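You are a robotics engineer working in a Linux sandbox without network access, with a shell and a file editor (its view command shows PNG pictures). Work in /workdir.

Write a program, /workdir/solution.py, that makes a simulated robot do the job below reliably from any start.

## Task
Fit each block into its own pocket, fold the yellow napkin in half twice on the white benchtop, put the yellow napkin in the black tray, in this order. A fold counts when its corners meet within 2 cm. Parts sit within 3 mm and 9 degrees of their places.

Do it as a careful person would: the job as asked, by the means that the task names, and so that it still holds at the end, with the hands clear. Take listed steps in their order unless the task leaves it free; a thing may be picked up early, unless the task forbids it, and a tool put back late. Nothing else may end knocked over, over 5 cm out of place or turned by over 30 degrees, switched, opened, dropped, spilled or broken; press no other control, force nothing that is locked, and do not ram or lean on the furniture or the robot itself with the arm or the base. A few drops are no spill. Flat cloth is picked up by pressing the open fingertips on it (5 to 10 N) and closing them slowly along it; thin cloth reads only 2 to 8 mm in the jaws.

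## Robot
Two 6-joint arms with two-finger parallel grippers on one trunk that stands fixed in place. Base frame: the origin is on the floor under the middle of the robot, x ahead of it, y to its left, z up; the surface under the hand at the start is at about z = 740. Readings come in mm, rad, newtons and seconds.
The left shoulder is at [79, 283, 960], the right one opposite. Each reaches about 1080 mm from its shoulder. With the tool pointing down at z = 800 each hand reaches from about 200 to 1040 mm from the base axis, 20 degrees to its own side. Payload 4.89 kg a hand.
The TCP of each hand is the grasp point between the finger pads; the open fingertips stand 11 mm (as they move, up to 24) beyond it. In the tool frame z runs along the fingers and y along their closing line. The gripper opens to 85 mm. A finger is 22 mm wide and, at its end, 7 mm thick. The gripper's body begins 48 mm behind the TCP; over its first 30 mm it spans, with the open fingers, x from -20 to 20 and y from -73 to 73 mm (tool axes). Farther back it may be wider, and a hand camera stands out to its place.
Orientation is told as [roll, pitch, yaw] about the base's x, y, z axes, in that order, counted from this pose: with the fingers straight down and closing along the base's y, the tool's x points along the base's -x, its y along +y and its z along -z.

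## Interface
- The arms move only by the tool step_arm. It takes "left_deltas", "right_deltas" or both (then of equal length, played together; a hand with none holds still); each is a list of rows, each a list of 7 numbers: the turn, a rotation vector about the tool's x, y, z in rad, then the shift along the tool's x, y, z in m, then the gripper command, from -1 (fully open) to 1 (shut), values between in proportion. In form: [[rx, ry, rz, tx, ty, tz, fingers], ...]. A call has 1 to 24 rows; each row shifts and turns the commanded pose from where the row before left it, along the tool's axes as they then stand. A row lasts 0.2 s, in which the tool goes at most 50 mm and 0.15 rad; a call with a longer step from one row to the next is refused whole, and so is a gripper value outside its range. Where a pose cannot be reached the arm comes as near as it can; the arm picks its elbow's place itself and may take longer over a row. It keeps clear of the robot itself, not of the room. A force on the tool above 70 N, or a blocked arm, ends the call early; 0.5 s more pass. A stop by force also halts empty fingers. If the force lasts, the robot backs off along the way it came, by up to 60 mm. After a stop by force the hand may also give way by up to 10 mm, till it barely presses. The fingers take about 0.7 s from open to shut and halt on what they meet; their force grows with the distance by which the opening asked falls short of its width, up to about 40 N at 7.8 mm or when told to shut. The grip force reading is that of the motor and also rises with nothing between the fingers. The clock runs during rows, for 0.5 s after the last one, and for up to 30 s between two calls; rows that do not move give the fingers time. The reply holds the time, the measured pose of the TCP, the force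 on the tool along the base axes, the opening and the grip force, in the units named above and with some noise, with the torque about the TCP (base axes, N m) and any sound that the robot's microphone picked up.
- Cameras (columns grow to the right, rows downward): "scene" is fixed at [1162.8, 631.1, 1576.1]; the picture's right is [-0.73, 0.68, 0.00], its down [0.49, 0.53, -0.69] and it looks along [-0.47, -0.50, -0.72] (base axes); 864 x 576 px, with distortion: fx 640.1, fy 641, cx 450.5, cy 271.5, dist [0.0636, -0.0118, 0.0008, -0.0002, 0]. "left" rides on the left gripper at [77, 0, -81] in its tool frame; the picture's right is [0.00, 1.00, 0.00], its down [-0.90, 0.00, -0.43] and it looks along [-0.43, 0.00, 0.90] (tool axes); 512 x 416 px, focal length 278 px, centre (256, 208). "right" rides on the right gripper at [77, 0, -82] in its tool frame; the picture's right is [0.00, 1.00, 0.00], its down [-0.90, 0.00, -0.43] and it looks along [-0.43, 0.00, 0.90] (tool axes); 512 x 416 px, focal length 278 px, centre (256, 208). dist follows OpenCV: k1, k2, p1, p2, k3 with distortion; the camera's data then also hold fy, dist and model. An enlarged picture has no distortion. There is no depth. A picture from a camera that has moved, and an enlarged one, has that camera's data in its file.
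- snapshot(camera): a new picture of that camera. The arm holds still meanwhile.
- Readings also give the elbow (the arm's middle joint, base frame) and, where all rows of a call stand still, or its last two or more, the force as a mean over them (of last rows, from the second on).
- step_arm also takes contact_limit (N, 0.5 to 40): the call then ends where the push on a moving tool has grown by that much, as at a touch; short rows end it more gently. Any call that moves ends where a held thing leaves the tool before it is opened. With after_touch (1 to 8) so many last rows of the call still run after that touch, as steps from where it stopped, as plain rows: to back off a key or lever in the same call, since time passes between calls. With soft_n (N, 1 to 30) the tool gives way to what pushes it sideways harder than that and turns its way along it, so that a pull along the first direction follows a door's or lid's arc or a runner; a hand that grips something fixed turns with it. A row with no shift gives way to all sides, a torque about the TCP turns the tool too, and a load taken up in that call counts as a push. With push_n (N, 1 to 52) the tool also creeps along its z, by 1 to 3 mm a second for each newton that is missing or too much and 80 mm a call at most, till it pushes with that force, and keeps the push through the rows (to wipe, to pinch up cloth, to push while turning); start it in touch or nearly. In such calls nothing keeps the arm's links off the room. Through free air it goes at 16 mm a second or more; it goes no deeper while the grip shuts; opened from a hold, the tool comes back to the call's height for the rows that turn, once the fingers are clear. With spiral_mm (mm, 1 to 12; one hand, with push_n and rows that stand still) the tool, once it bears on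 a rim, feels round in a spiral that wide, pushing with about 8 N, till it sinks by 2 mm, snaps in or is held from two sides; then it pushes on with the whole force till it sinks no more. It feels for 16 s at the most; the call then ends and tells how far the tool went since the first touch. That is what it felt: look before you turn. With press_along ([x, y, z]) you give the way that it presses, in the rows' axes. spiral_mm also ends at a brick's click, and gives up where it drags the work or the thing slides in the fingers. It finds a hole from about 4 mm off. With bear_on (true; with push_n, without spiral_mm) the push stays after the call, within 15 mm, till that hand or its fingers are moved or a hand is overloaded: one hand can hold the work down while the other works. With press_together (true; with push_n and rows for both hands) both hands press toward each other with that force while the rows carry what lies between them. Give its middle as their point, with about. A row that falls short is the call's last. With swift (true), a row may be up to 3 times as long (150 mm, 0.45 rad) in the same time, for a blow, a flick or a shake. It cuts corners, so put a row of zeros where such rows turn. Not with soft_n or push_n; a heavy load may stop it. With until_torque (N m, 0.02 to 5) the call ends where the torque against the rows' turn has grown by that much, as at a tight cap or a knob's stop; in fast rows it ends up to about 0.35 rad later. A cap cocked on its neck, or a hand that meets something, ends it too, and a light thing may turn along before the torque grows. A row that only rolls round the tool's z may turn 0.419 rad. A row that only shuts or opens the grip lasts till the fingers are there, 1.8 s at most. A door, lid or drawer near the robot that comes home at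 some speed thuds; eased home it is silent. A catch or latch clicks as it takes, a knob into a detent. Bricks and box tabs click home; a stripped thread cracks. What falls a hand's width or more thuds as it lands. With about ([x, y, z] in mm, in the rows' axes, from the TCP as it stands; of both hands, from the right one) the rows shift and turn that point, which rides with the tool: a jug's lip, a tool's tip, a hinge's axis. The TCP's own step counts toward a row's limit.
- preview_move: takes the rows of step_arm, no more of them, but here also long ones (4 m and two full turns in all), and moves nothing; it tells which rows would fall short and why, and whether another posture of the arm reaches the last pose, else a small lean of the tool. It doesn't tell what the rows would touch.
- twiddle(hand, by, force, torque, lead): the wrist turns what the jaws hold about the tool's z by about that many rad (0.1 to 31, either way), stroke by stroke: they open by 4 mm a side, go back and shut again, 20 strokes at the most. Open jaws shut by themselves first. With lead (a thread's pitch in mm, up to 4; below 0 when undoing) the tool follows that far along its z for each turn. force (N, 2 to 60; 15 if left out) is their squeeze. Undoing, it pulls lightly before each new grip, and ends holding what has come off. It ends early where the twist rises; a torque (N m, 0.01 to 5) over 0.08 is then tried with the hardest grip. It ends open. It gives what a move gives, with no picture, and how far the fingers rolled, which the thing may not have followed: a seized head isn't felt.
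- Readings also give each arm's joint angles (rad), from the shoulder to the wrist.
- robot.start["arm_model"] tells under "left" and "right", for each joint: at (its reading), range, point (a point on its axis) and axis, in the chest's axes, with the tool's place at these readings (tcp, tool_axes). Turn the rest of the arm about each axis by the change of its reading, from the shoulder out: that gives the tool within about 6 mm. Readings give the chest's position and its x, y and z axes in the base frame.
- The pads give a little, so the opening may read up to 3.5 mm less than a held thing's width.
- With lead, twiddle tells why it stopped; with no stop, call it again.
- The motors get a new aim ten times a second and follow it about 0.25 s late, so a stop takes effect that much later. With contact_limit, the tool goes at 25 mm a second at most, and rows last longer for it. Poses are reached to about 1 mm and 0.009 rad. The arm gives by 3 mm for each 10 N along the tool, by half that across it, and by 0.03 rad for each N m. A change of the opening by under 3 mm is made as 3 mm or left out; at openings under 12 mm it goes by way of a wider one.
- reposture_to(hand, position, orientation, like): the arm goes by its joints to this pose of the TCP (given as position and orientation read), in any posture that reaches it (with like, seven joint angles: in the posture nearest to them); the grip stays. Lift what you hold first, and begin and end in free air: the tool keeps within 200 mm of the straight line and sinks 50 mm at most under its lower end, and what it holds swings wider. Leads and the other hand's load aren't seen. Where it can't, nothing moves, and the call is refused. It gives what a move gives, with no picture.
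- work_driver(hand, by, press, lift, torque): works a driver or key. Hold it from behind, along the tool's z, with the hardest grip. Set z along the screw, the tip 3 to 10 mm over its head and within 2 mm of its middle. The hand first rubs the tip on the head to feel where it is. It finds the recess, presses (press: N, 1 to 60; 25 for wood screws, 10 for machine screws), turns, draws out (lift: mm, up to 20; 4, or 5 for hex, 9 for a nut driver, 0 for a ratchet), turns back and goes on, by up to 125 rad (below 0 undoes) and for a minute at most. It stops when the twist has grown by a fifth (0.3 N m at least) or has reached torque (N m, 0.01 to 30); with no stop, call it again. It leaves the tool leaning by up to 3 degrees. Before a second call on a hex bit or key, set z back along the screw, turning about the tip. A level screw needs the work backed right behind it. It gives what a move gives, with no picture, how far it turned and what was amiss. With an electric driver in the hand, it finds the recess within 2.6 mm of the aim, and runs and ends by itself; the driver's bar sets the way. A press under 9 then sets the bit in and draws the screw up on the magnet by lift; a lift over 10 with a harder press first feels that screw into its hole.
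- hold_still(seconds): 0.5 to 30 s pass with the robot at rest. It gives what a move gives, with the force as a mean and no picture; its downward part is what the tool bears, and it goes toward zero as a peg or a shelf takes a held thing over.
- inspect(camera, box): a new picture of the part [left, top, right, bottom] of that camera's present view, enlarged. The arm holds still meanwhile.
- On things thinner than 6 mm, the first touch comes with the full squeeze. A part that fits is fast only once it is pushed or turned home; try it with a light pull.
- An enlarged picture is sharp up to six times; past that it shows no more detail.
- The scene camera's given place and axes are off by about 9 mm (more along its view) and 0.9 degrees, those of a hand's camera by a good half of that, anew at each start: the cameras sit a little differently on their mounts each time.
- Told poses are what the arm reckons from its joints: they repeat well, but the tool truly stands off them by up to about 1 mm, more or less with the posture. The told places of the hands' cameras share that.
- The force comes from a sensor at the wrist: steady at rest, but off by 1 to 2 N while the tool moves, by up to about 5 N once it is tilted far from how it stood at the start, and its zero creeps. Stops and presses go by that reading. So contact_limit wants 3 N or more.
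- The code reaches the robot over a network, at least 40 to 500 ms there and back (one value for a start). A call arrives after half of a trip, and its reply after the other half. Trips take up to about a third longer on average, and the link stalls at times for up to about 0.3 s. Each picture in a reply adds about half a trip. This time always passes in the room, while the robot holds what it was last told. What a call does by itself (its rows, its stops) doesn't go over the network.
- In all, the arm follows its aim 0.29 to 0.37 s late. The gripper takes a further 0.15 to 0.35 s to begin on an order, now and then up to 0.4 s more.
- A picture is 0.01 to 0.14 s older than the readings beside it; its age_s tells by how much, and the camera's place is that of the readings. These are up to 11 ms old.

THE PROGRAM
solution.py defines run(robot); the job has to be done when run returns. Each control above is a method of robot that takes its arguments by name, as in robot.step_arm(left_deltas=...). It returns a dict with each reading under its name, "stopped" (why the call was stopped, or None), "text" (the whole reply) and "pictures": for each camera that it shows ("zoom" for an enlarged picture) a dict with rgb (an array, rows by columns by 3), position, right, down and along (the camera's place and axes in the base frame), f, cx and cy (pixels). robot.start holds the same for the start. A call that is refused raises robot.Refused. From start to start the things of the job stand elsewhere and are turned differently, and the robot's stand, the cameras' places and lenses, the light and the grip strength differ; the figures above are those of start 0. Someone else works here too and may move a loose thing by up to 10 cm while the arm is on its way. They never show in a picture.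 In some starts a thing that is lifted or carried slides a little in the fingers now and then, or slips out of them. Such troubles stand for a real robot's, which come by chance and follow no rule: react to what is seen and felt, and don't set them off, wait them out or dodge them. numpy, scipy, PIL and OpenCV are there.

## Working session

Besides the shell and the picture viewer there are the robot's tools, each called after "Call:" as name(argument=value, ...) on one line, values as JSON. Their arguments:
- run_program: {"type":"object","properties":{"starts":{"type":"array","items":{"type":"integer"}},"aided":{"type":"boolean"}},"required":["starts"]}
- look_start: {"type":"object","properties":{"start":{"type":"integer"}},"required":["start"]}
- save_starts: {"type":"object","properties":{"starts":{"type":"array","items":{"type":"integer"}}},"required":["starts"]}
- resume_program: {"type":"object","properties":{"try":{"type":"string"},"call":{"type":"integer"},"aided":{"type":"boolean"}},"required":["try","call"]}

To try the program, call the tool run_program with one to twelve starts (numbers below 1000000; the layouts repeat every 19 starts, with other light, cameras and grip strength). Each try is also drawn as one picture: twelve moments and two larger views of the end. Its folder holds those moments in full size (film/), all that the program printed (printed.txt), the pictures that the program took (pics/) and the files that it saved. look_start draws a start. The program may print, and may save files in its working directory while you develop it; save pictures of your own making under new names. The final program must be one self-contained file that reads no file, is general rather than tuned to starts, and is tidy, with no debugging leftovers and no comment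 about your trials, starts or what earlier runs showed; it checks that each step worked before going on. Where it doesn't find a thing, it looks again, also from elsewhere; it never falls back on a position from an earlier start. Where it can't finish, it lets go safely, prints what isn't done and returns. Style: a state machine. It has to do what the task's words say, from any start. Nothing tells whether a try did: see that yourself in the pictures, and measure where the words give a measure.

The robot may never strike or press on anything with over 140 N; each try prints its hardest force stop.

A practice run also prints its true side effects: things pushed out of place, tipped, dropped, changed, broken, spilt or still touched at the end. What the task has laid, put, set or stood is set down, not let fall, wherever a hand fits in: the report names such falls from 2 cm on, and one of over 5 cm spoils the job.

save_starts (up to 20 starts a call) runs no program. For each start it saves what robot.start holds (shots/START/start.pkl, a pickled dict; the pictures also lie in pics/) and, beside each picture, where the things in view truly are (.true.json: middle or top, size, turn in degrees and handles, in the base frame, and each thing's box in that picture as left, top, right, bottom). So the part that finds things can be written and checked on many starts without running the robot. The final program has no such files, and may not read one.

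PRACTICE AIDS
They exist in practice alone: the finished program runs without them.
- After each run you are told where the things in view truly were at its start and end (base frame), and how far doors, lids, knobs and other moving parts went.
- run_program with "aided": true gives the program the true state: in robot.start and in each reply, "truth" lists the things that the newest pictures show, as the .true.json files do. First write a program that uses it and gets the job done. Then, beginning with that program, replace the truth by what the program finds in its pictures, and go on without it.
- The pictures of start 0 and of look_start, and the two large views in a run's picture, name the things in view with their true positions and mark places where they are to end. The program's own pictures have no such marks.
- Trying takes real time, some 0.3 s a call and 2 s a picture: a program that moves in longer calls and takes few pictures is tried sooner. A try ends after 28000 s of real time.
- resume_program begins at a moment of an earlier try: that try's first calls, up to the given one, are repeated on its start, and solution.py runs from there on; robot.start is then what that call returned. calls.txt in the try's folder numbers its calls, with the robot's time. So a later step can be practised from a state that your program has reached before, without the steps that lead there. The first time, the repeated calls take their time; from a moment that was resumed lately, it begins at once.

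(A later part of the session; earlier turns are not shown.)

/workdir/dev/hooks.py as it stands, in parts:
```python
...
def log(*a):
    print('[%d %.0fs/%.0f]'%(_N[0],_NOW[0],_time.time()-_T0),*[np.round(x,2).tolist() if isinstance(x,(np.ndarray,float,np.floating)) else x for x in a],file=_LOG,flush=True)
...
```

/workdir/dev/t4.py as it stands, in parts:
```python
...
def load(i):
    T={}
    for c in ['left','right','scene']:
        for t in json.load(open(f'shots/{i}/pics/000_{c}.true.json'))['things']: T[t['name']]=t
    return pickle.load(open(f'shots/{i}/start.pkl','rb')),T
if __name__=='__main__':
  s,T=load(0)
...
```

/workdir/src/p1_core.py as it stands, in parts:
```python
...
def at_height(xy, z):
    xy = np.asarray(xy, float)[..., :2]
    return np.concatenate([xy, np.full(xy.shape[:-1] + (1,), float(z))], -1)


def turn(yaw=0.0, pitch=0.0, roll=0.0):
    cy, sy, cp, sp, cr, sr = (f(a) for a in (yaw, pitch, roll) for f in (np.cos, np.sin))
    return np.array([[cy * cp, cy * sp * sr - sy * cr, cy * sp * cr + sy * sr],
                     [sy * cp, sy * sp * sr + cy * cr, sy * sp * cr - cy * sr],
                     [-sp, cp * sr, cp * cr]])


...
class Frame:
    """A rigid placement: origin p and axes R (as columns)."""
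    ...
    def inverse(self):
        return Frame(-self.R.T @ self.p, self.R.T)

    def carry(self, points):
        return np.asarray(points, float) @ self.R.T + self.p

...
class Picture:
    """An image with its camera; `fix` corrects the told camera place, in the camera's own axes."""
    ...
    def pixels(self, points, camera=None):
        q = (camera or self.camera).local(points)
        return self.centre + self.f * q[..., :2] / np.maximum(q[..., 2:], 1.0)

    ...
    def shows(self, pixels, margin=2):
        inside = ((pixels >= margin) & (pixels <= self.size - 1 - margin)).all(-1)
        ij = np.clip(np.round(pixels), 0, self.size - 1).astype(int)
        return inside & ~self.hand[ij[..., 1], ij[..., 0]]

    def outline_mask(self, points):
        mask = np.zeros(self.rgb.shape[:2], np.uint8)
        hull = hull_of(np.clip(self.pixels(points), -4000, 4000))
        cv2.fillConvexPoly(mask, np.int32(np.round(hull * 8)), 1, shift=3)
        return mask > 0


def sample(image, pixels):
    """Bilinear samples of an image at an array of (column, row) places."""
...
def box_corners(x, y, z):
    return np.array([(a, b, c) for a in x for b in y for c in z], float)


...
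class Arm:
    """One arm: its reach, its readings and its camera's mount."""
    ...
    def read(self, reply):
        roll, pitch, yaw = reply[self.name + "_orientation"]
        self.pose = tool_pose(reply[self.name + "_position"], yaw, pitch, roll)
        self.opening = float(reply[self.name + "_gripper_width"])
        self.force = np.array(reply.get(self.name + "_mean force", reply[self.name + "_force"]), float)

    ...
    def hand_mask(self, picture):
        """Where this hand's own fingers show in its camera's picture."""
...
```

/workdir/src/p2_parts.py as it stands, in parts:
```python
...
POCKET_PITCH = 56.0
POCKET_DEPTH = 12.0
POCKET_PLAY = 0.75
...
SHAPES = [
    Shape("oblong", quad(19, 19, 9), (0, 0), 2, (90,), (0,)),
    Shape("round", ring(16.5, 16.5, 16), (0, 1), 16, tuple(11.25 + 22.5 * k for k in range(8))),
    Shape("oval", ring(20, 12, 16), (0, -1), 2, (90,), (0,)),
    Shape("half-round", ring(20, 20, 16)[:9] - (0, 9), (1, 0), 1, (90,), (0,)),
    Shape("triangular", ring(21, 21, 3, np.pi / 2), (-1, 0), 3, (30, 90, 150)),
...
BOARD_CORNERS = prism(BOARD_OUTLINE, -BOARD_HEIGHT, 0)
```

```bash
cd /workdir; tail -8 runs/004_start0/log.txt | cut -c1-260; cat > dev/moves.py <<'EOF'
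import sys,pickle,glob,numpy as np
for d in sys.argv[1:]:
    last={}
    print(d)
    for f in sorted(glob.glob(d+'/k/*.pkl')):
        k=pickle.load(open(f,'rb'))
        for t in k['truth'] or []:
            if 'centre' not in t: continue
            n=t['name']; c=np.array(t['centre'])
            if n in last and np.linalg.norm(c-last[n][0])>8 and abs(c[2]-last[n][0][2])<2 and c[2]<765: print('  ',n,last[n],'->',c,f[-7:],k['tag'],k['reply']['t'])
            last[n]=(c,f[-7:],k['tag'],k['reply']['t'])
EOF
python3 dev/moves.py runs/004*; grep -A12 "GRIP round" runs/004_start4/log.txt | cut -c1-200; grep -B3 -A3 "SPIRAL" runs/004_start15/log.txt | cut -c1-400 | tail -16
```

```text
[45 63s/67]   step_arm 3  l p[884.7, 152.9, 851.3] a[0.049, 0.005, 0.003] f[-0.5, -0.1, -0.4] w39.2
[46 63s/68]   pic left after round
[46 63s/68] END {'name': 'round block', 'centre': [883.0, 153.0, 768.0], 'size': [33.0, 33.0, 42.0], 'yaw': -166.0, 'tilt': 0, 'foot_top_z': [747.0, 789.0]} {'name': 'block board', 'centre': [870.0, 207.0, 750.0], 'size': [168.0, 168.0, 20.0], 'yaw': -166.0, '
[47 63s/70]   pic scene after round
[47 63s/70] GRIP oval 24.0 42.0 2.76 [0.0, -0.0, 0.0]
[48 66s/72]   step_arm 10  l p[622.2, 239.0, 865.6] a[-0.316, -0.0, 0.0] f[-0.9, 0.0, -0.3] w42.0
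[49 66s/72]   pic left look oval
[50 67s/74]   step_arm 6  l p[622.2, 239.3, 804.1] a[-0.316, 0.001, 0.002] f[-0.3, -0.9, 0.2] w42.0 stops so far: 1, the hardest at 70 N stopped in row 5 (left hand): the force on the tool passed its limit at 70 N (the readings are from after the stop); the co
runs/004_start0
runs/004_start11
   round block (array([647., 406., 761.]), '032.pkl', 'after oblong', 52.7) -> [652. 324. 761.] 034.pkl look round 57.9
runs/004_start15
   hexagonal block (array([652., -49., 761.]), '108.pkl', 'look hexagonal', 171.2) -> [658.   8. 761.] 112.pkl held hexagonal 176.7
runs/004_start4
   round block (array([523., 419., 761.]), '034.pkl', 'look round', 56.6) -> [466. 381. 761.] 038.pkl held round 62.9
runs/004_start5
   round block (array([459.,  83., 761.]), '034.pkl', 'look round', 58.8) -> [492.  23. 761.] 038.pkl held round 65.1
[32 52s/51] GRIP round 32.37 50.37 0.58 [-0.2, -0.0, 0.0]
[33 57s/54]   step_arm 13  l p[522.2, 418.2, 864.0] a[-0.192, -0.0, 0.003] f[-0.4, 0.5, 0.0] w50.7
[34 57s/55]   pic left look round
[35 59s/57]   step_arm 6  l p[523.1, 418.2, 785.1] a[-0.201, 0.002, 0.004] f[0.4, -0.1, 0.3] w50.7
[36 61s/59]   step_arm 2  l p[523.0, 418.2, 785.1] a[-0.201, 0.002, 0.004] f[0.3, 0.0, 0.1] w0.0
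[37 63s/60]   step_arm 3  l p[523.0, 418.6, 840.0] a[-0.201, -0.0, 0.004] f[0.0, 0.0, -0.5] w0.0
[38 63s/60]   pic left held round
[39 67s/63]   step_arm 13  l p[888.8, 208.4, 810.6] a[-0.251, 0.003, -0.003] f[0.3, -0.1, 0.2] w0.0
[40 67s/65]   pic left hover round
[40 67s/65] {'name': 'round block', 'centre': [466.0, 381.0, 761.0], 'size': [33.0, 33.0, 42.0], 'yaw': -1.0, 'tilt': 0, 'foot_top_z': [740.0, 782.0]} goal [887.93, 207.92, 769.0] -3.0
[41 67s/66]   pic left hover round
[42 71s/68]   step_arm 10 {'contact_limit': 4} l p[887.4, 206.8, 787.2] a[-0.25, -0.002, 0.003] f[0.3, -0.4, 0.1] w0.0
[42 71s/68] LEFT -5.9
--
[130 200s/256]   step_arm 10 {'contact_limit': 4} l p[946.7, 5.5, 802.6] a[-0.557, -0.349, 0.002] f[-1.7, 1.7, 1.9] w32.9 stopped in row 6 (left hand): the force on the tool changed by as much as was asked; the commanded pose now lies on the row's line, as far along as the tool got
[130 200s/256] LEFT 11.1
[131 204s/263]   step_arm 3 {'push_n': 10, 'spiral_mm': 3, 'press_along': [0.34195826345027663, -0.001879429028869464, 0.9397132614817121]} l p[946.3, 5.9, 790.8] a[-0.558, -0.348, 0.002] f[-3.5, 2.1, 6.2] w32.9 the left tool went since the first touch: [-0.2, 0.2, -11.9] stopped in row 3 (left hand): it sank and bears again, or is held from two sides; the commanded pose is now the measured one
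[131 204s/263] SPIRAL [-0.65, -0.19, -0.7]
[132 205s/265]   step_arm 2  l p[946.3, 5.8, 789.4] a[-0.558, -0.348, 0.002] f[-1.7, 1.3, 0.9] w39.2
[133 207s/266]   step_arm 3  l p[946.6, 5.8, 850.1] a[-0.558, -0.348, 0.002] f[-1.2, 0.9, -0.1] w39.2
[134 207s/267]   pic left after pentagonal
--
[145 223s/288]   step_arm 9 {'contact_limit': 4} l p[1034.9, 70.6, 802.5] a[2.271, 0.78, 0.002] f[-2.1, 2.0, 2.7] w37.7 stopped in row 4 (left hand): the force on the tool changed by as much as was asked; the commanded pose now lies on the row's line, as far along as the tool got
[145 223s/288] LEFT 12.4
[146 240s/320]   step_arm 3 {'push_n': 10, 'spiral_mm': 3, 'press_along': [-0.7032794192004101, -0.0014218261281400268, 0.7109121161856752]} l p[1036.6, 71.7, 797.0] a[2.259, 0.778, -0.003] f[-2.3, 2.0, 9.1] w35.1 the left tool went since the first touch: [1.7, 1.1, -5.5]
[146 240s/320] SPIRAL [0.78, -0.18, 6.9]
[147 242s/323]   step_arm 2  l p[1036.5, 71.7, 797.0] a[2.26, 0.778, -0.003] f[-2.8, 1.9, 2.0] w45.5
[148 244s/324]   step_arm 3  l p[1036.7, 71.8, 854.2] a[2.243, 0.779, -0.004] f[-3.0, 2.2, 1.4] w45.5
[149 244s/325]   pic left after trapezoid
```

```bash
cd /workdir; cat > dev/show.py <<'EOF'
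import sys,pickle,glob,numpy as np,cv2
def load(f):
    k=pickle.load(open(f,'rb')); k['data']['rgb']=cv2.imdecode(k['data']['rgb'],1); return k
def sheet(ims,cols,out='v/a.png',w=512):
    ims=[cv2.resize(i,(w,int(w*416/512)),interpolation=cv2.INTER_AREA) for i in ims]
    while len(ims)%cols: ims.append(ims[0]*0)
    cv2.imwrite(out,np.vstack([np.hstack(ims[i:i+cols]) for i in range(0,len(ims),cols)]))
if __name__=='__main__':
    # show.py cols width dir:tagprefix or dir:nums
    cols,w=int(sys.argv[1]),int(sys.argv[2]); ims=[]
    for a in sys.argv[3:]:
        d,sel=a.split(':')
        for f in sorted(glob.glob(f'runs/{d}/k/*.pkl')):
            k=load(f); n=int(f.split('/')[-1][:-4])
            if (sel[0].isdigit() and str(n) in sel.split(',')) or (not sel[0].isdigit() and k['tag'].startswith(sel) and k['camera']!='scene'):
                im=k['data']['rgb'][...,::-1].copy(); cv2.putText(im,f"{d[-2:]} {n} {k['tag']}",(4,16),0,.55,(0,255,0),1); ims.append(im)
    sheet(ims,cols,w=w)
EOF
python3 dev/show.py 3 512 004_start4:2,3,7,9,24,28,30,31,35
```

```text
(no output)
```

View /workdir/v/a.png

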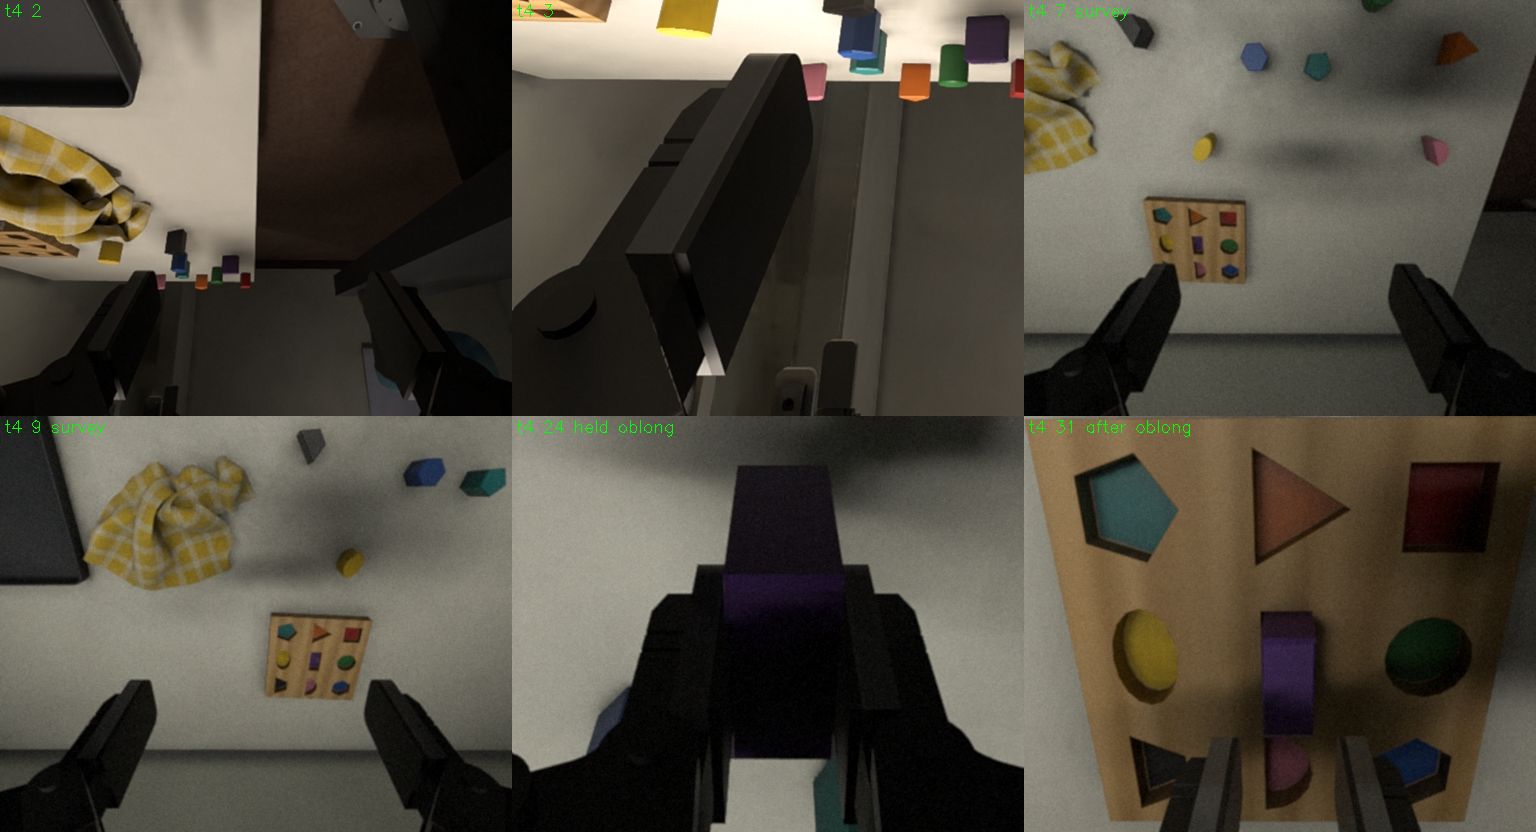

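```bash
cd /workdir
sed -i 's/POCKET_DEPTH = 12.0/POCKET_DEPTH = 13.0/' src/p2_parts.py
cat > dev/common.py <<'EOF'
import json,pickle,glob,sys,os,time
for _f in sorted(glob.glob('/workdir/src/p*.py')): exec(compile(open(_f).read(),_f,'exec'))
def start(i):
    T={}
    for c in ['left','right','scene']:
        for t in json.load(open(f'/workdir/shots/{i}/pics/000_{c}.true.json'))['things']: T[t['name']]=t
    return pickle.load(open(f'/workdir/shots/{i}/start.pkl','rb')),T
def tblock(sh,t):
    R=turn(np.radians(t['yaw'])); c=(sh.section.max(0)+sh.section.min(0))/2
    return Frame(np.array(t['centre'])-R@at_height(c,0),R)
def tboard(t): return Frame(at_height(t['centre'],760),turn(np.radians(t['yaw'])))
_S0=start(0)[0]
def kpic(f,fix=None):
    k=pickle.load(open(f,'rb')); d=k['data']; d['rgb']=cv2.imdecode(d['rgb'],1); k['T']={t['name']:t for t in k['truth'] or []}
    if k['camera']=='scene': return Picture(d),k
    arm=Arm(k['camera'],_S0); arm.read(k['reply']); arm.mount=Frame(*k['mount'][arm.name]); arm.fix=fix or Frame(*k['fix'][arm.name])
    p=Picture(d,arm.fix); p.tool=p.told@arm.mount.inverse(); p.hand=arm.hand_mask(p); k['arm']=arm
    return p,k
def sheet(ims,cols,out='/workdir/v/a.png',w=512):
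    h=int(w*ims[0].shape[0]/ims[0].shape[1])
    ims=[cv2.resize(np.ascontiguousarray(i[...,::-1]),(w,h),interpolation=cv2.INTER_AREA) for i in ims]
    while len(ims)%cols: ims.append(ims[0]*0)
    cv2.imwrite(out,np.vstack([np.hstack(ims[i:i+cols]) for i in range(0,len(ims),cols)]))
def text(im,s,y=16): cv2.putText(im,s,(4,y),0,.5,(0,255,0),1); return im
EOF
cat > dev/t5.py <<'EOF'
exec(open('dev/common.py').read())
import colorsys
st={}
for i in range(19):
    s,T=start(i)
    for cam in ('left','right','scene'):
        p=Picture(s['pictures'][cam]); im=p.rgb.astype(np.float32)
        tray=T['kit tray']['top']; x0=tray[0]-190; y0=tray[1]+335
        g=np.array([(x,y,740) for x in np.arange(x0+20,x0+450,15) for y in np.arange(y0-200,y0+600,15)]); px=p.pixels(g); px=px[p.shows(px)&((px[:,1]<260)|(cam=='scene'))]
        w=np.median(sample(im,px),0)
        st.setdefault('white',[]).append([*np.log(w[[0,2]]/w[1]),w[1]])
        def add(name,pts):
            m=ndimage.binary_erosion(p.outline_mask(pts),iterations=3 if name not in('napkin','wood') else 12)
            if cam!='scene': m[255:]=False
            if m.sum()<15: return
            c=im[m]/w; c=c[c.sum(1)>0.05]
            if len(c)<5: return
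            ch=c/c.sum(1,keepdims=True)
            st.setdefault(name,[]).append([*np.median(ch,0),np.median(c.mean(1))])
        for sh in SHAPES: add(sh.name,tblock(sh,T[sh.name+' block']).carry(sh.corners))
        add('wood',tboard(T['block board']).carry(BOARD_CORNERS)); add('napkin',T['yellow napkin']['corners']); add('tray',box_corners((tray[0]-90,tray[0]+90),(tray[1]-90,tray[1]+90),(744,)))
for k,v in st.items():
    v=np.array(v); print(k.ljust(11),len(v),*[np.percentile(v,q,axis=0).round(2) for q in (10,50,90)])
EOF
python3 dev/t5.py; python3 dev/show.py 5 400 004_start15:look 004_start15:hover | head
```

```text
white       57 [ 1.0000e-02 -1.5000e-01  1.2108e+02] [ 5.0000e-02 -1.1000e-01  1.4854e+02] [ 1.0000e-01 -5.0000e-02  1.6987e+02]
oblong      39 [0.31 0.24 0.34 0.28] [0.32 0.26 0.42 0.48] [0.33 0.33 0.45 0.94]
round       39 [0.25 0.34 0.27 0.27] [0.27 0.43 0.3  0.39] [0.33 0.48 0.33 0.8 ]
oval        39 [0.33 0.34 0.13 0.42] [0.45 0.39 0.16 0.79] [0.47 0.4  0.33 0.99]
half-round  39 [0.33 0.27 0.31 0.4 ] [0.4  0.27 0.33 0.81] [0.42 0.33 0.34 1.06]
triangular  37 [0.33 0.3  0.14 0.31] [0.51 0.31 0.18 0.46] [0.56 0.33 0.33 0.87]
square      35 [0.34 0.21 0.2  0.25] [0.54 0.24 0.22 0.33] [0.59 0.33 0.33 0.84]
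pentagonal  36 [0.18 0.34 0.34 0.27] [0.21 0.39 0.4  0.53] [0.32 0.4  0.42 0.85]
napkin      40 [0.39 0.36 0.22 0.54] [0.4  0.36 0.23 0.7 ] [0.41 0.37 0.25 0.78]
tray        38 [0.31 0.33 0.35 0.26] [0.31 0.33 0.36 0.32] [0.32 0.33 0.36 0.4 ]
hexagonal   37 [0.19 0.29 0.34 0.29] [0.23 0.3  0.47 0.46] [0.32 0.33 0.52 0.87]
trapezoid   40 [0.32 0.33 0.33 0.17] [0.33 0.33 0.33 0.27] [0.34 0.34 0.35 0.78]
wood        34 [0.4  0.34 0.24 0.65] [0.41 0.34 0.25 0.75] [0.42 0.35 0.26 0.83]
```

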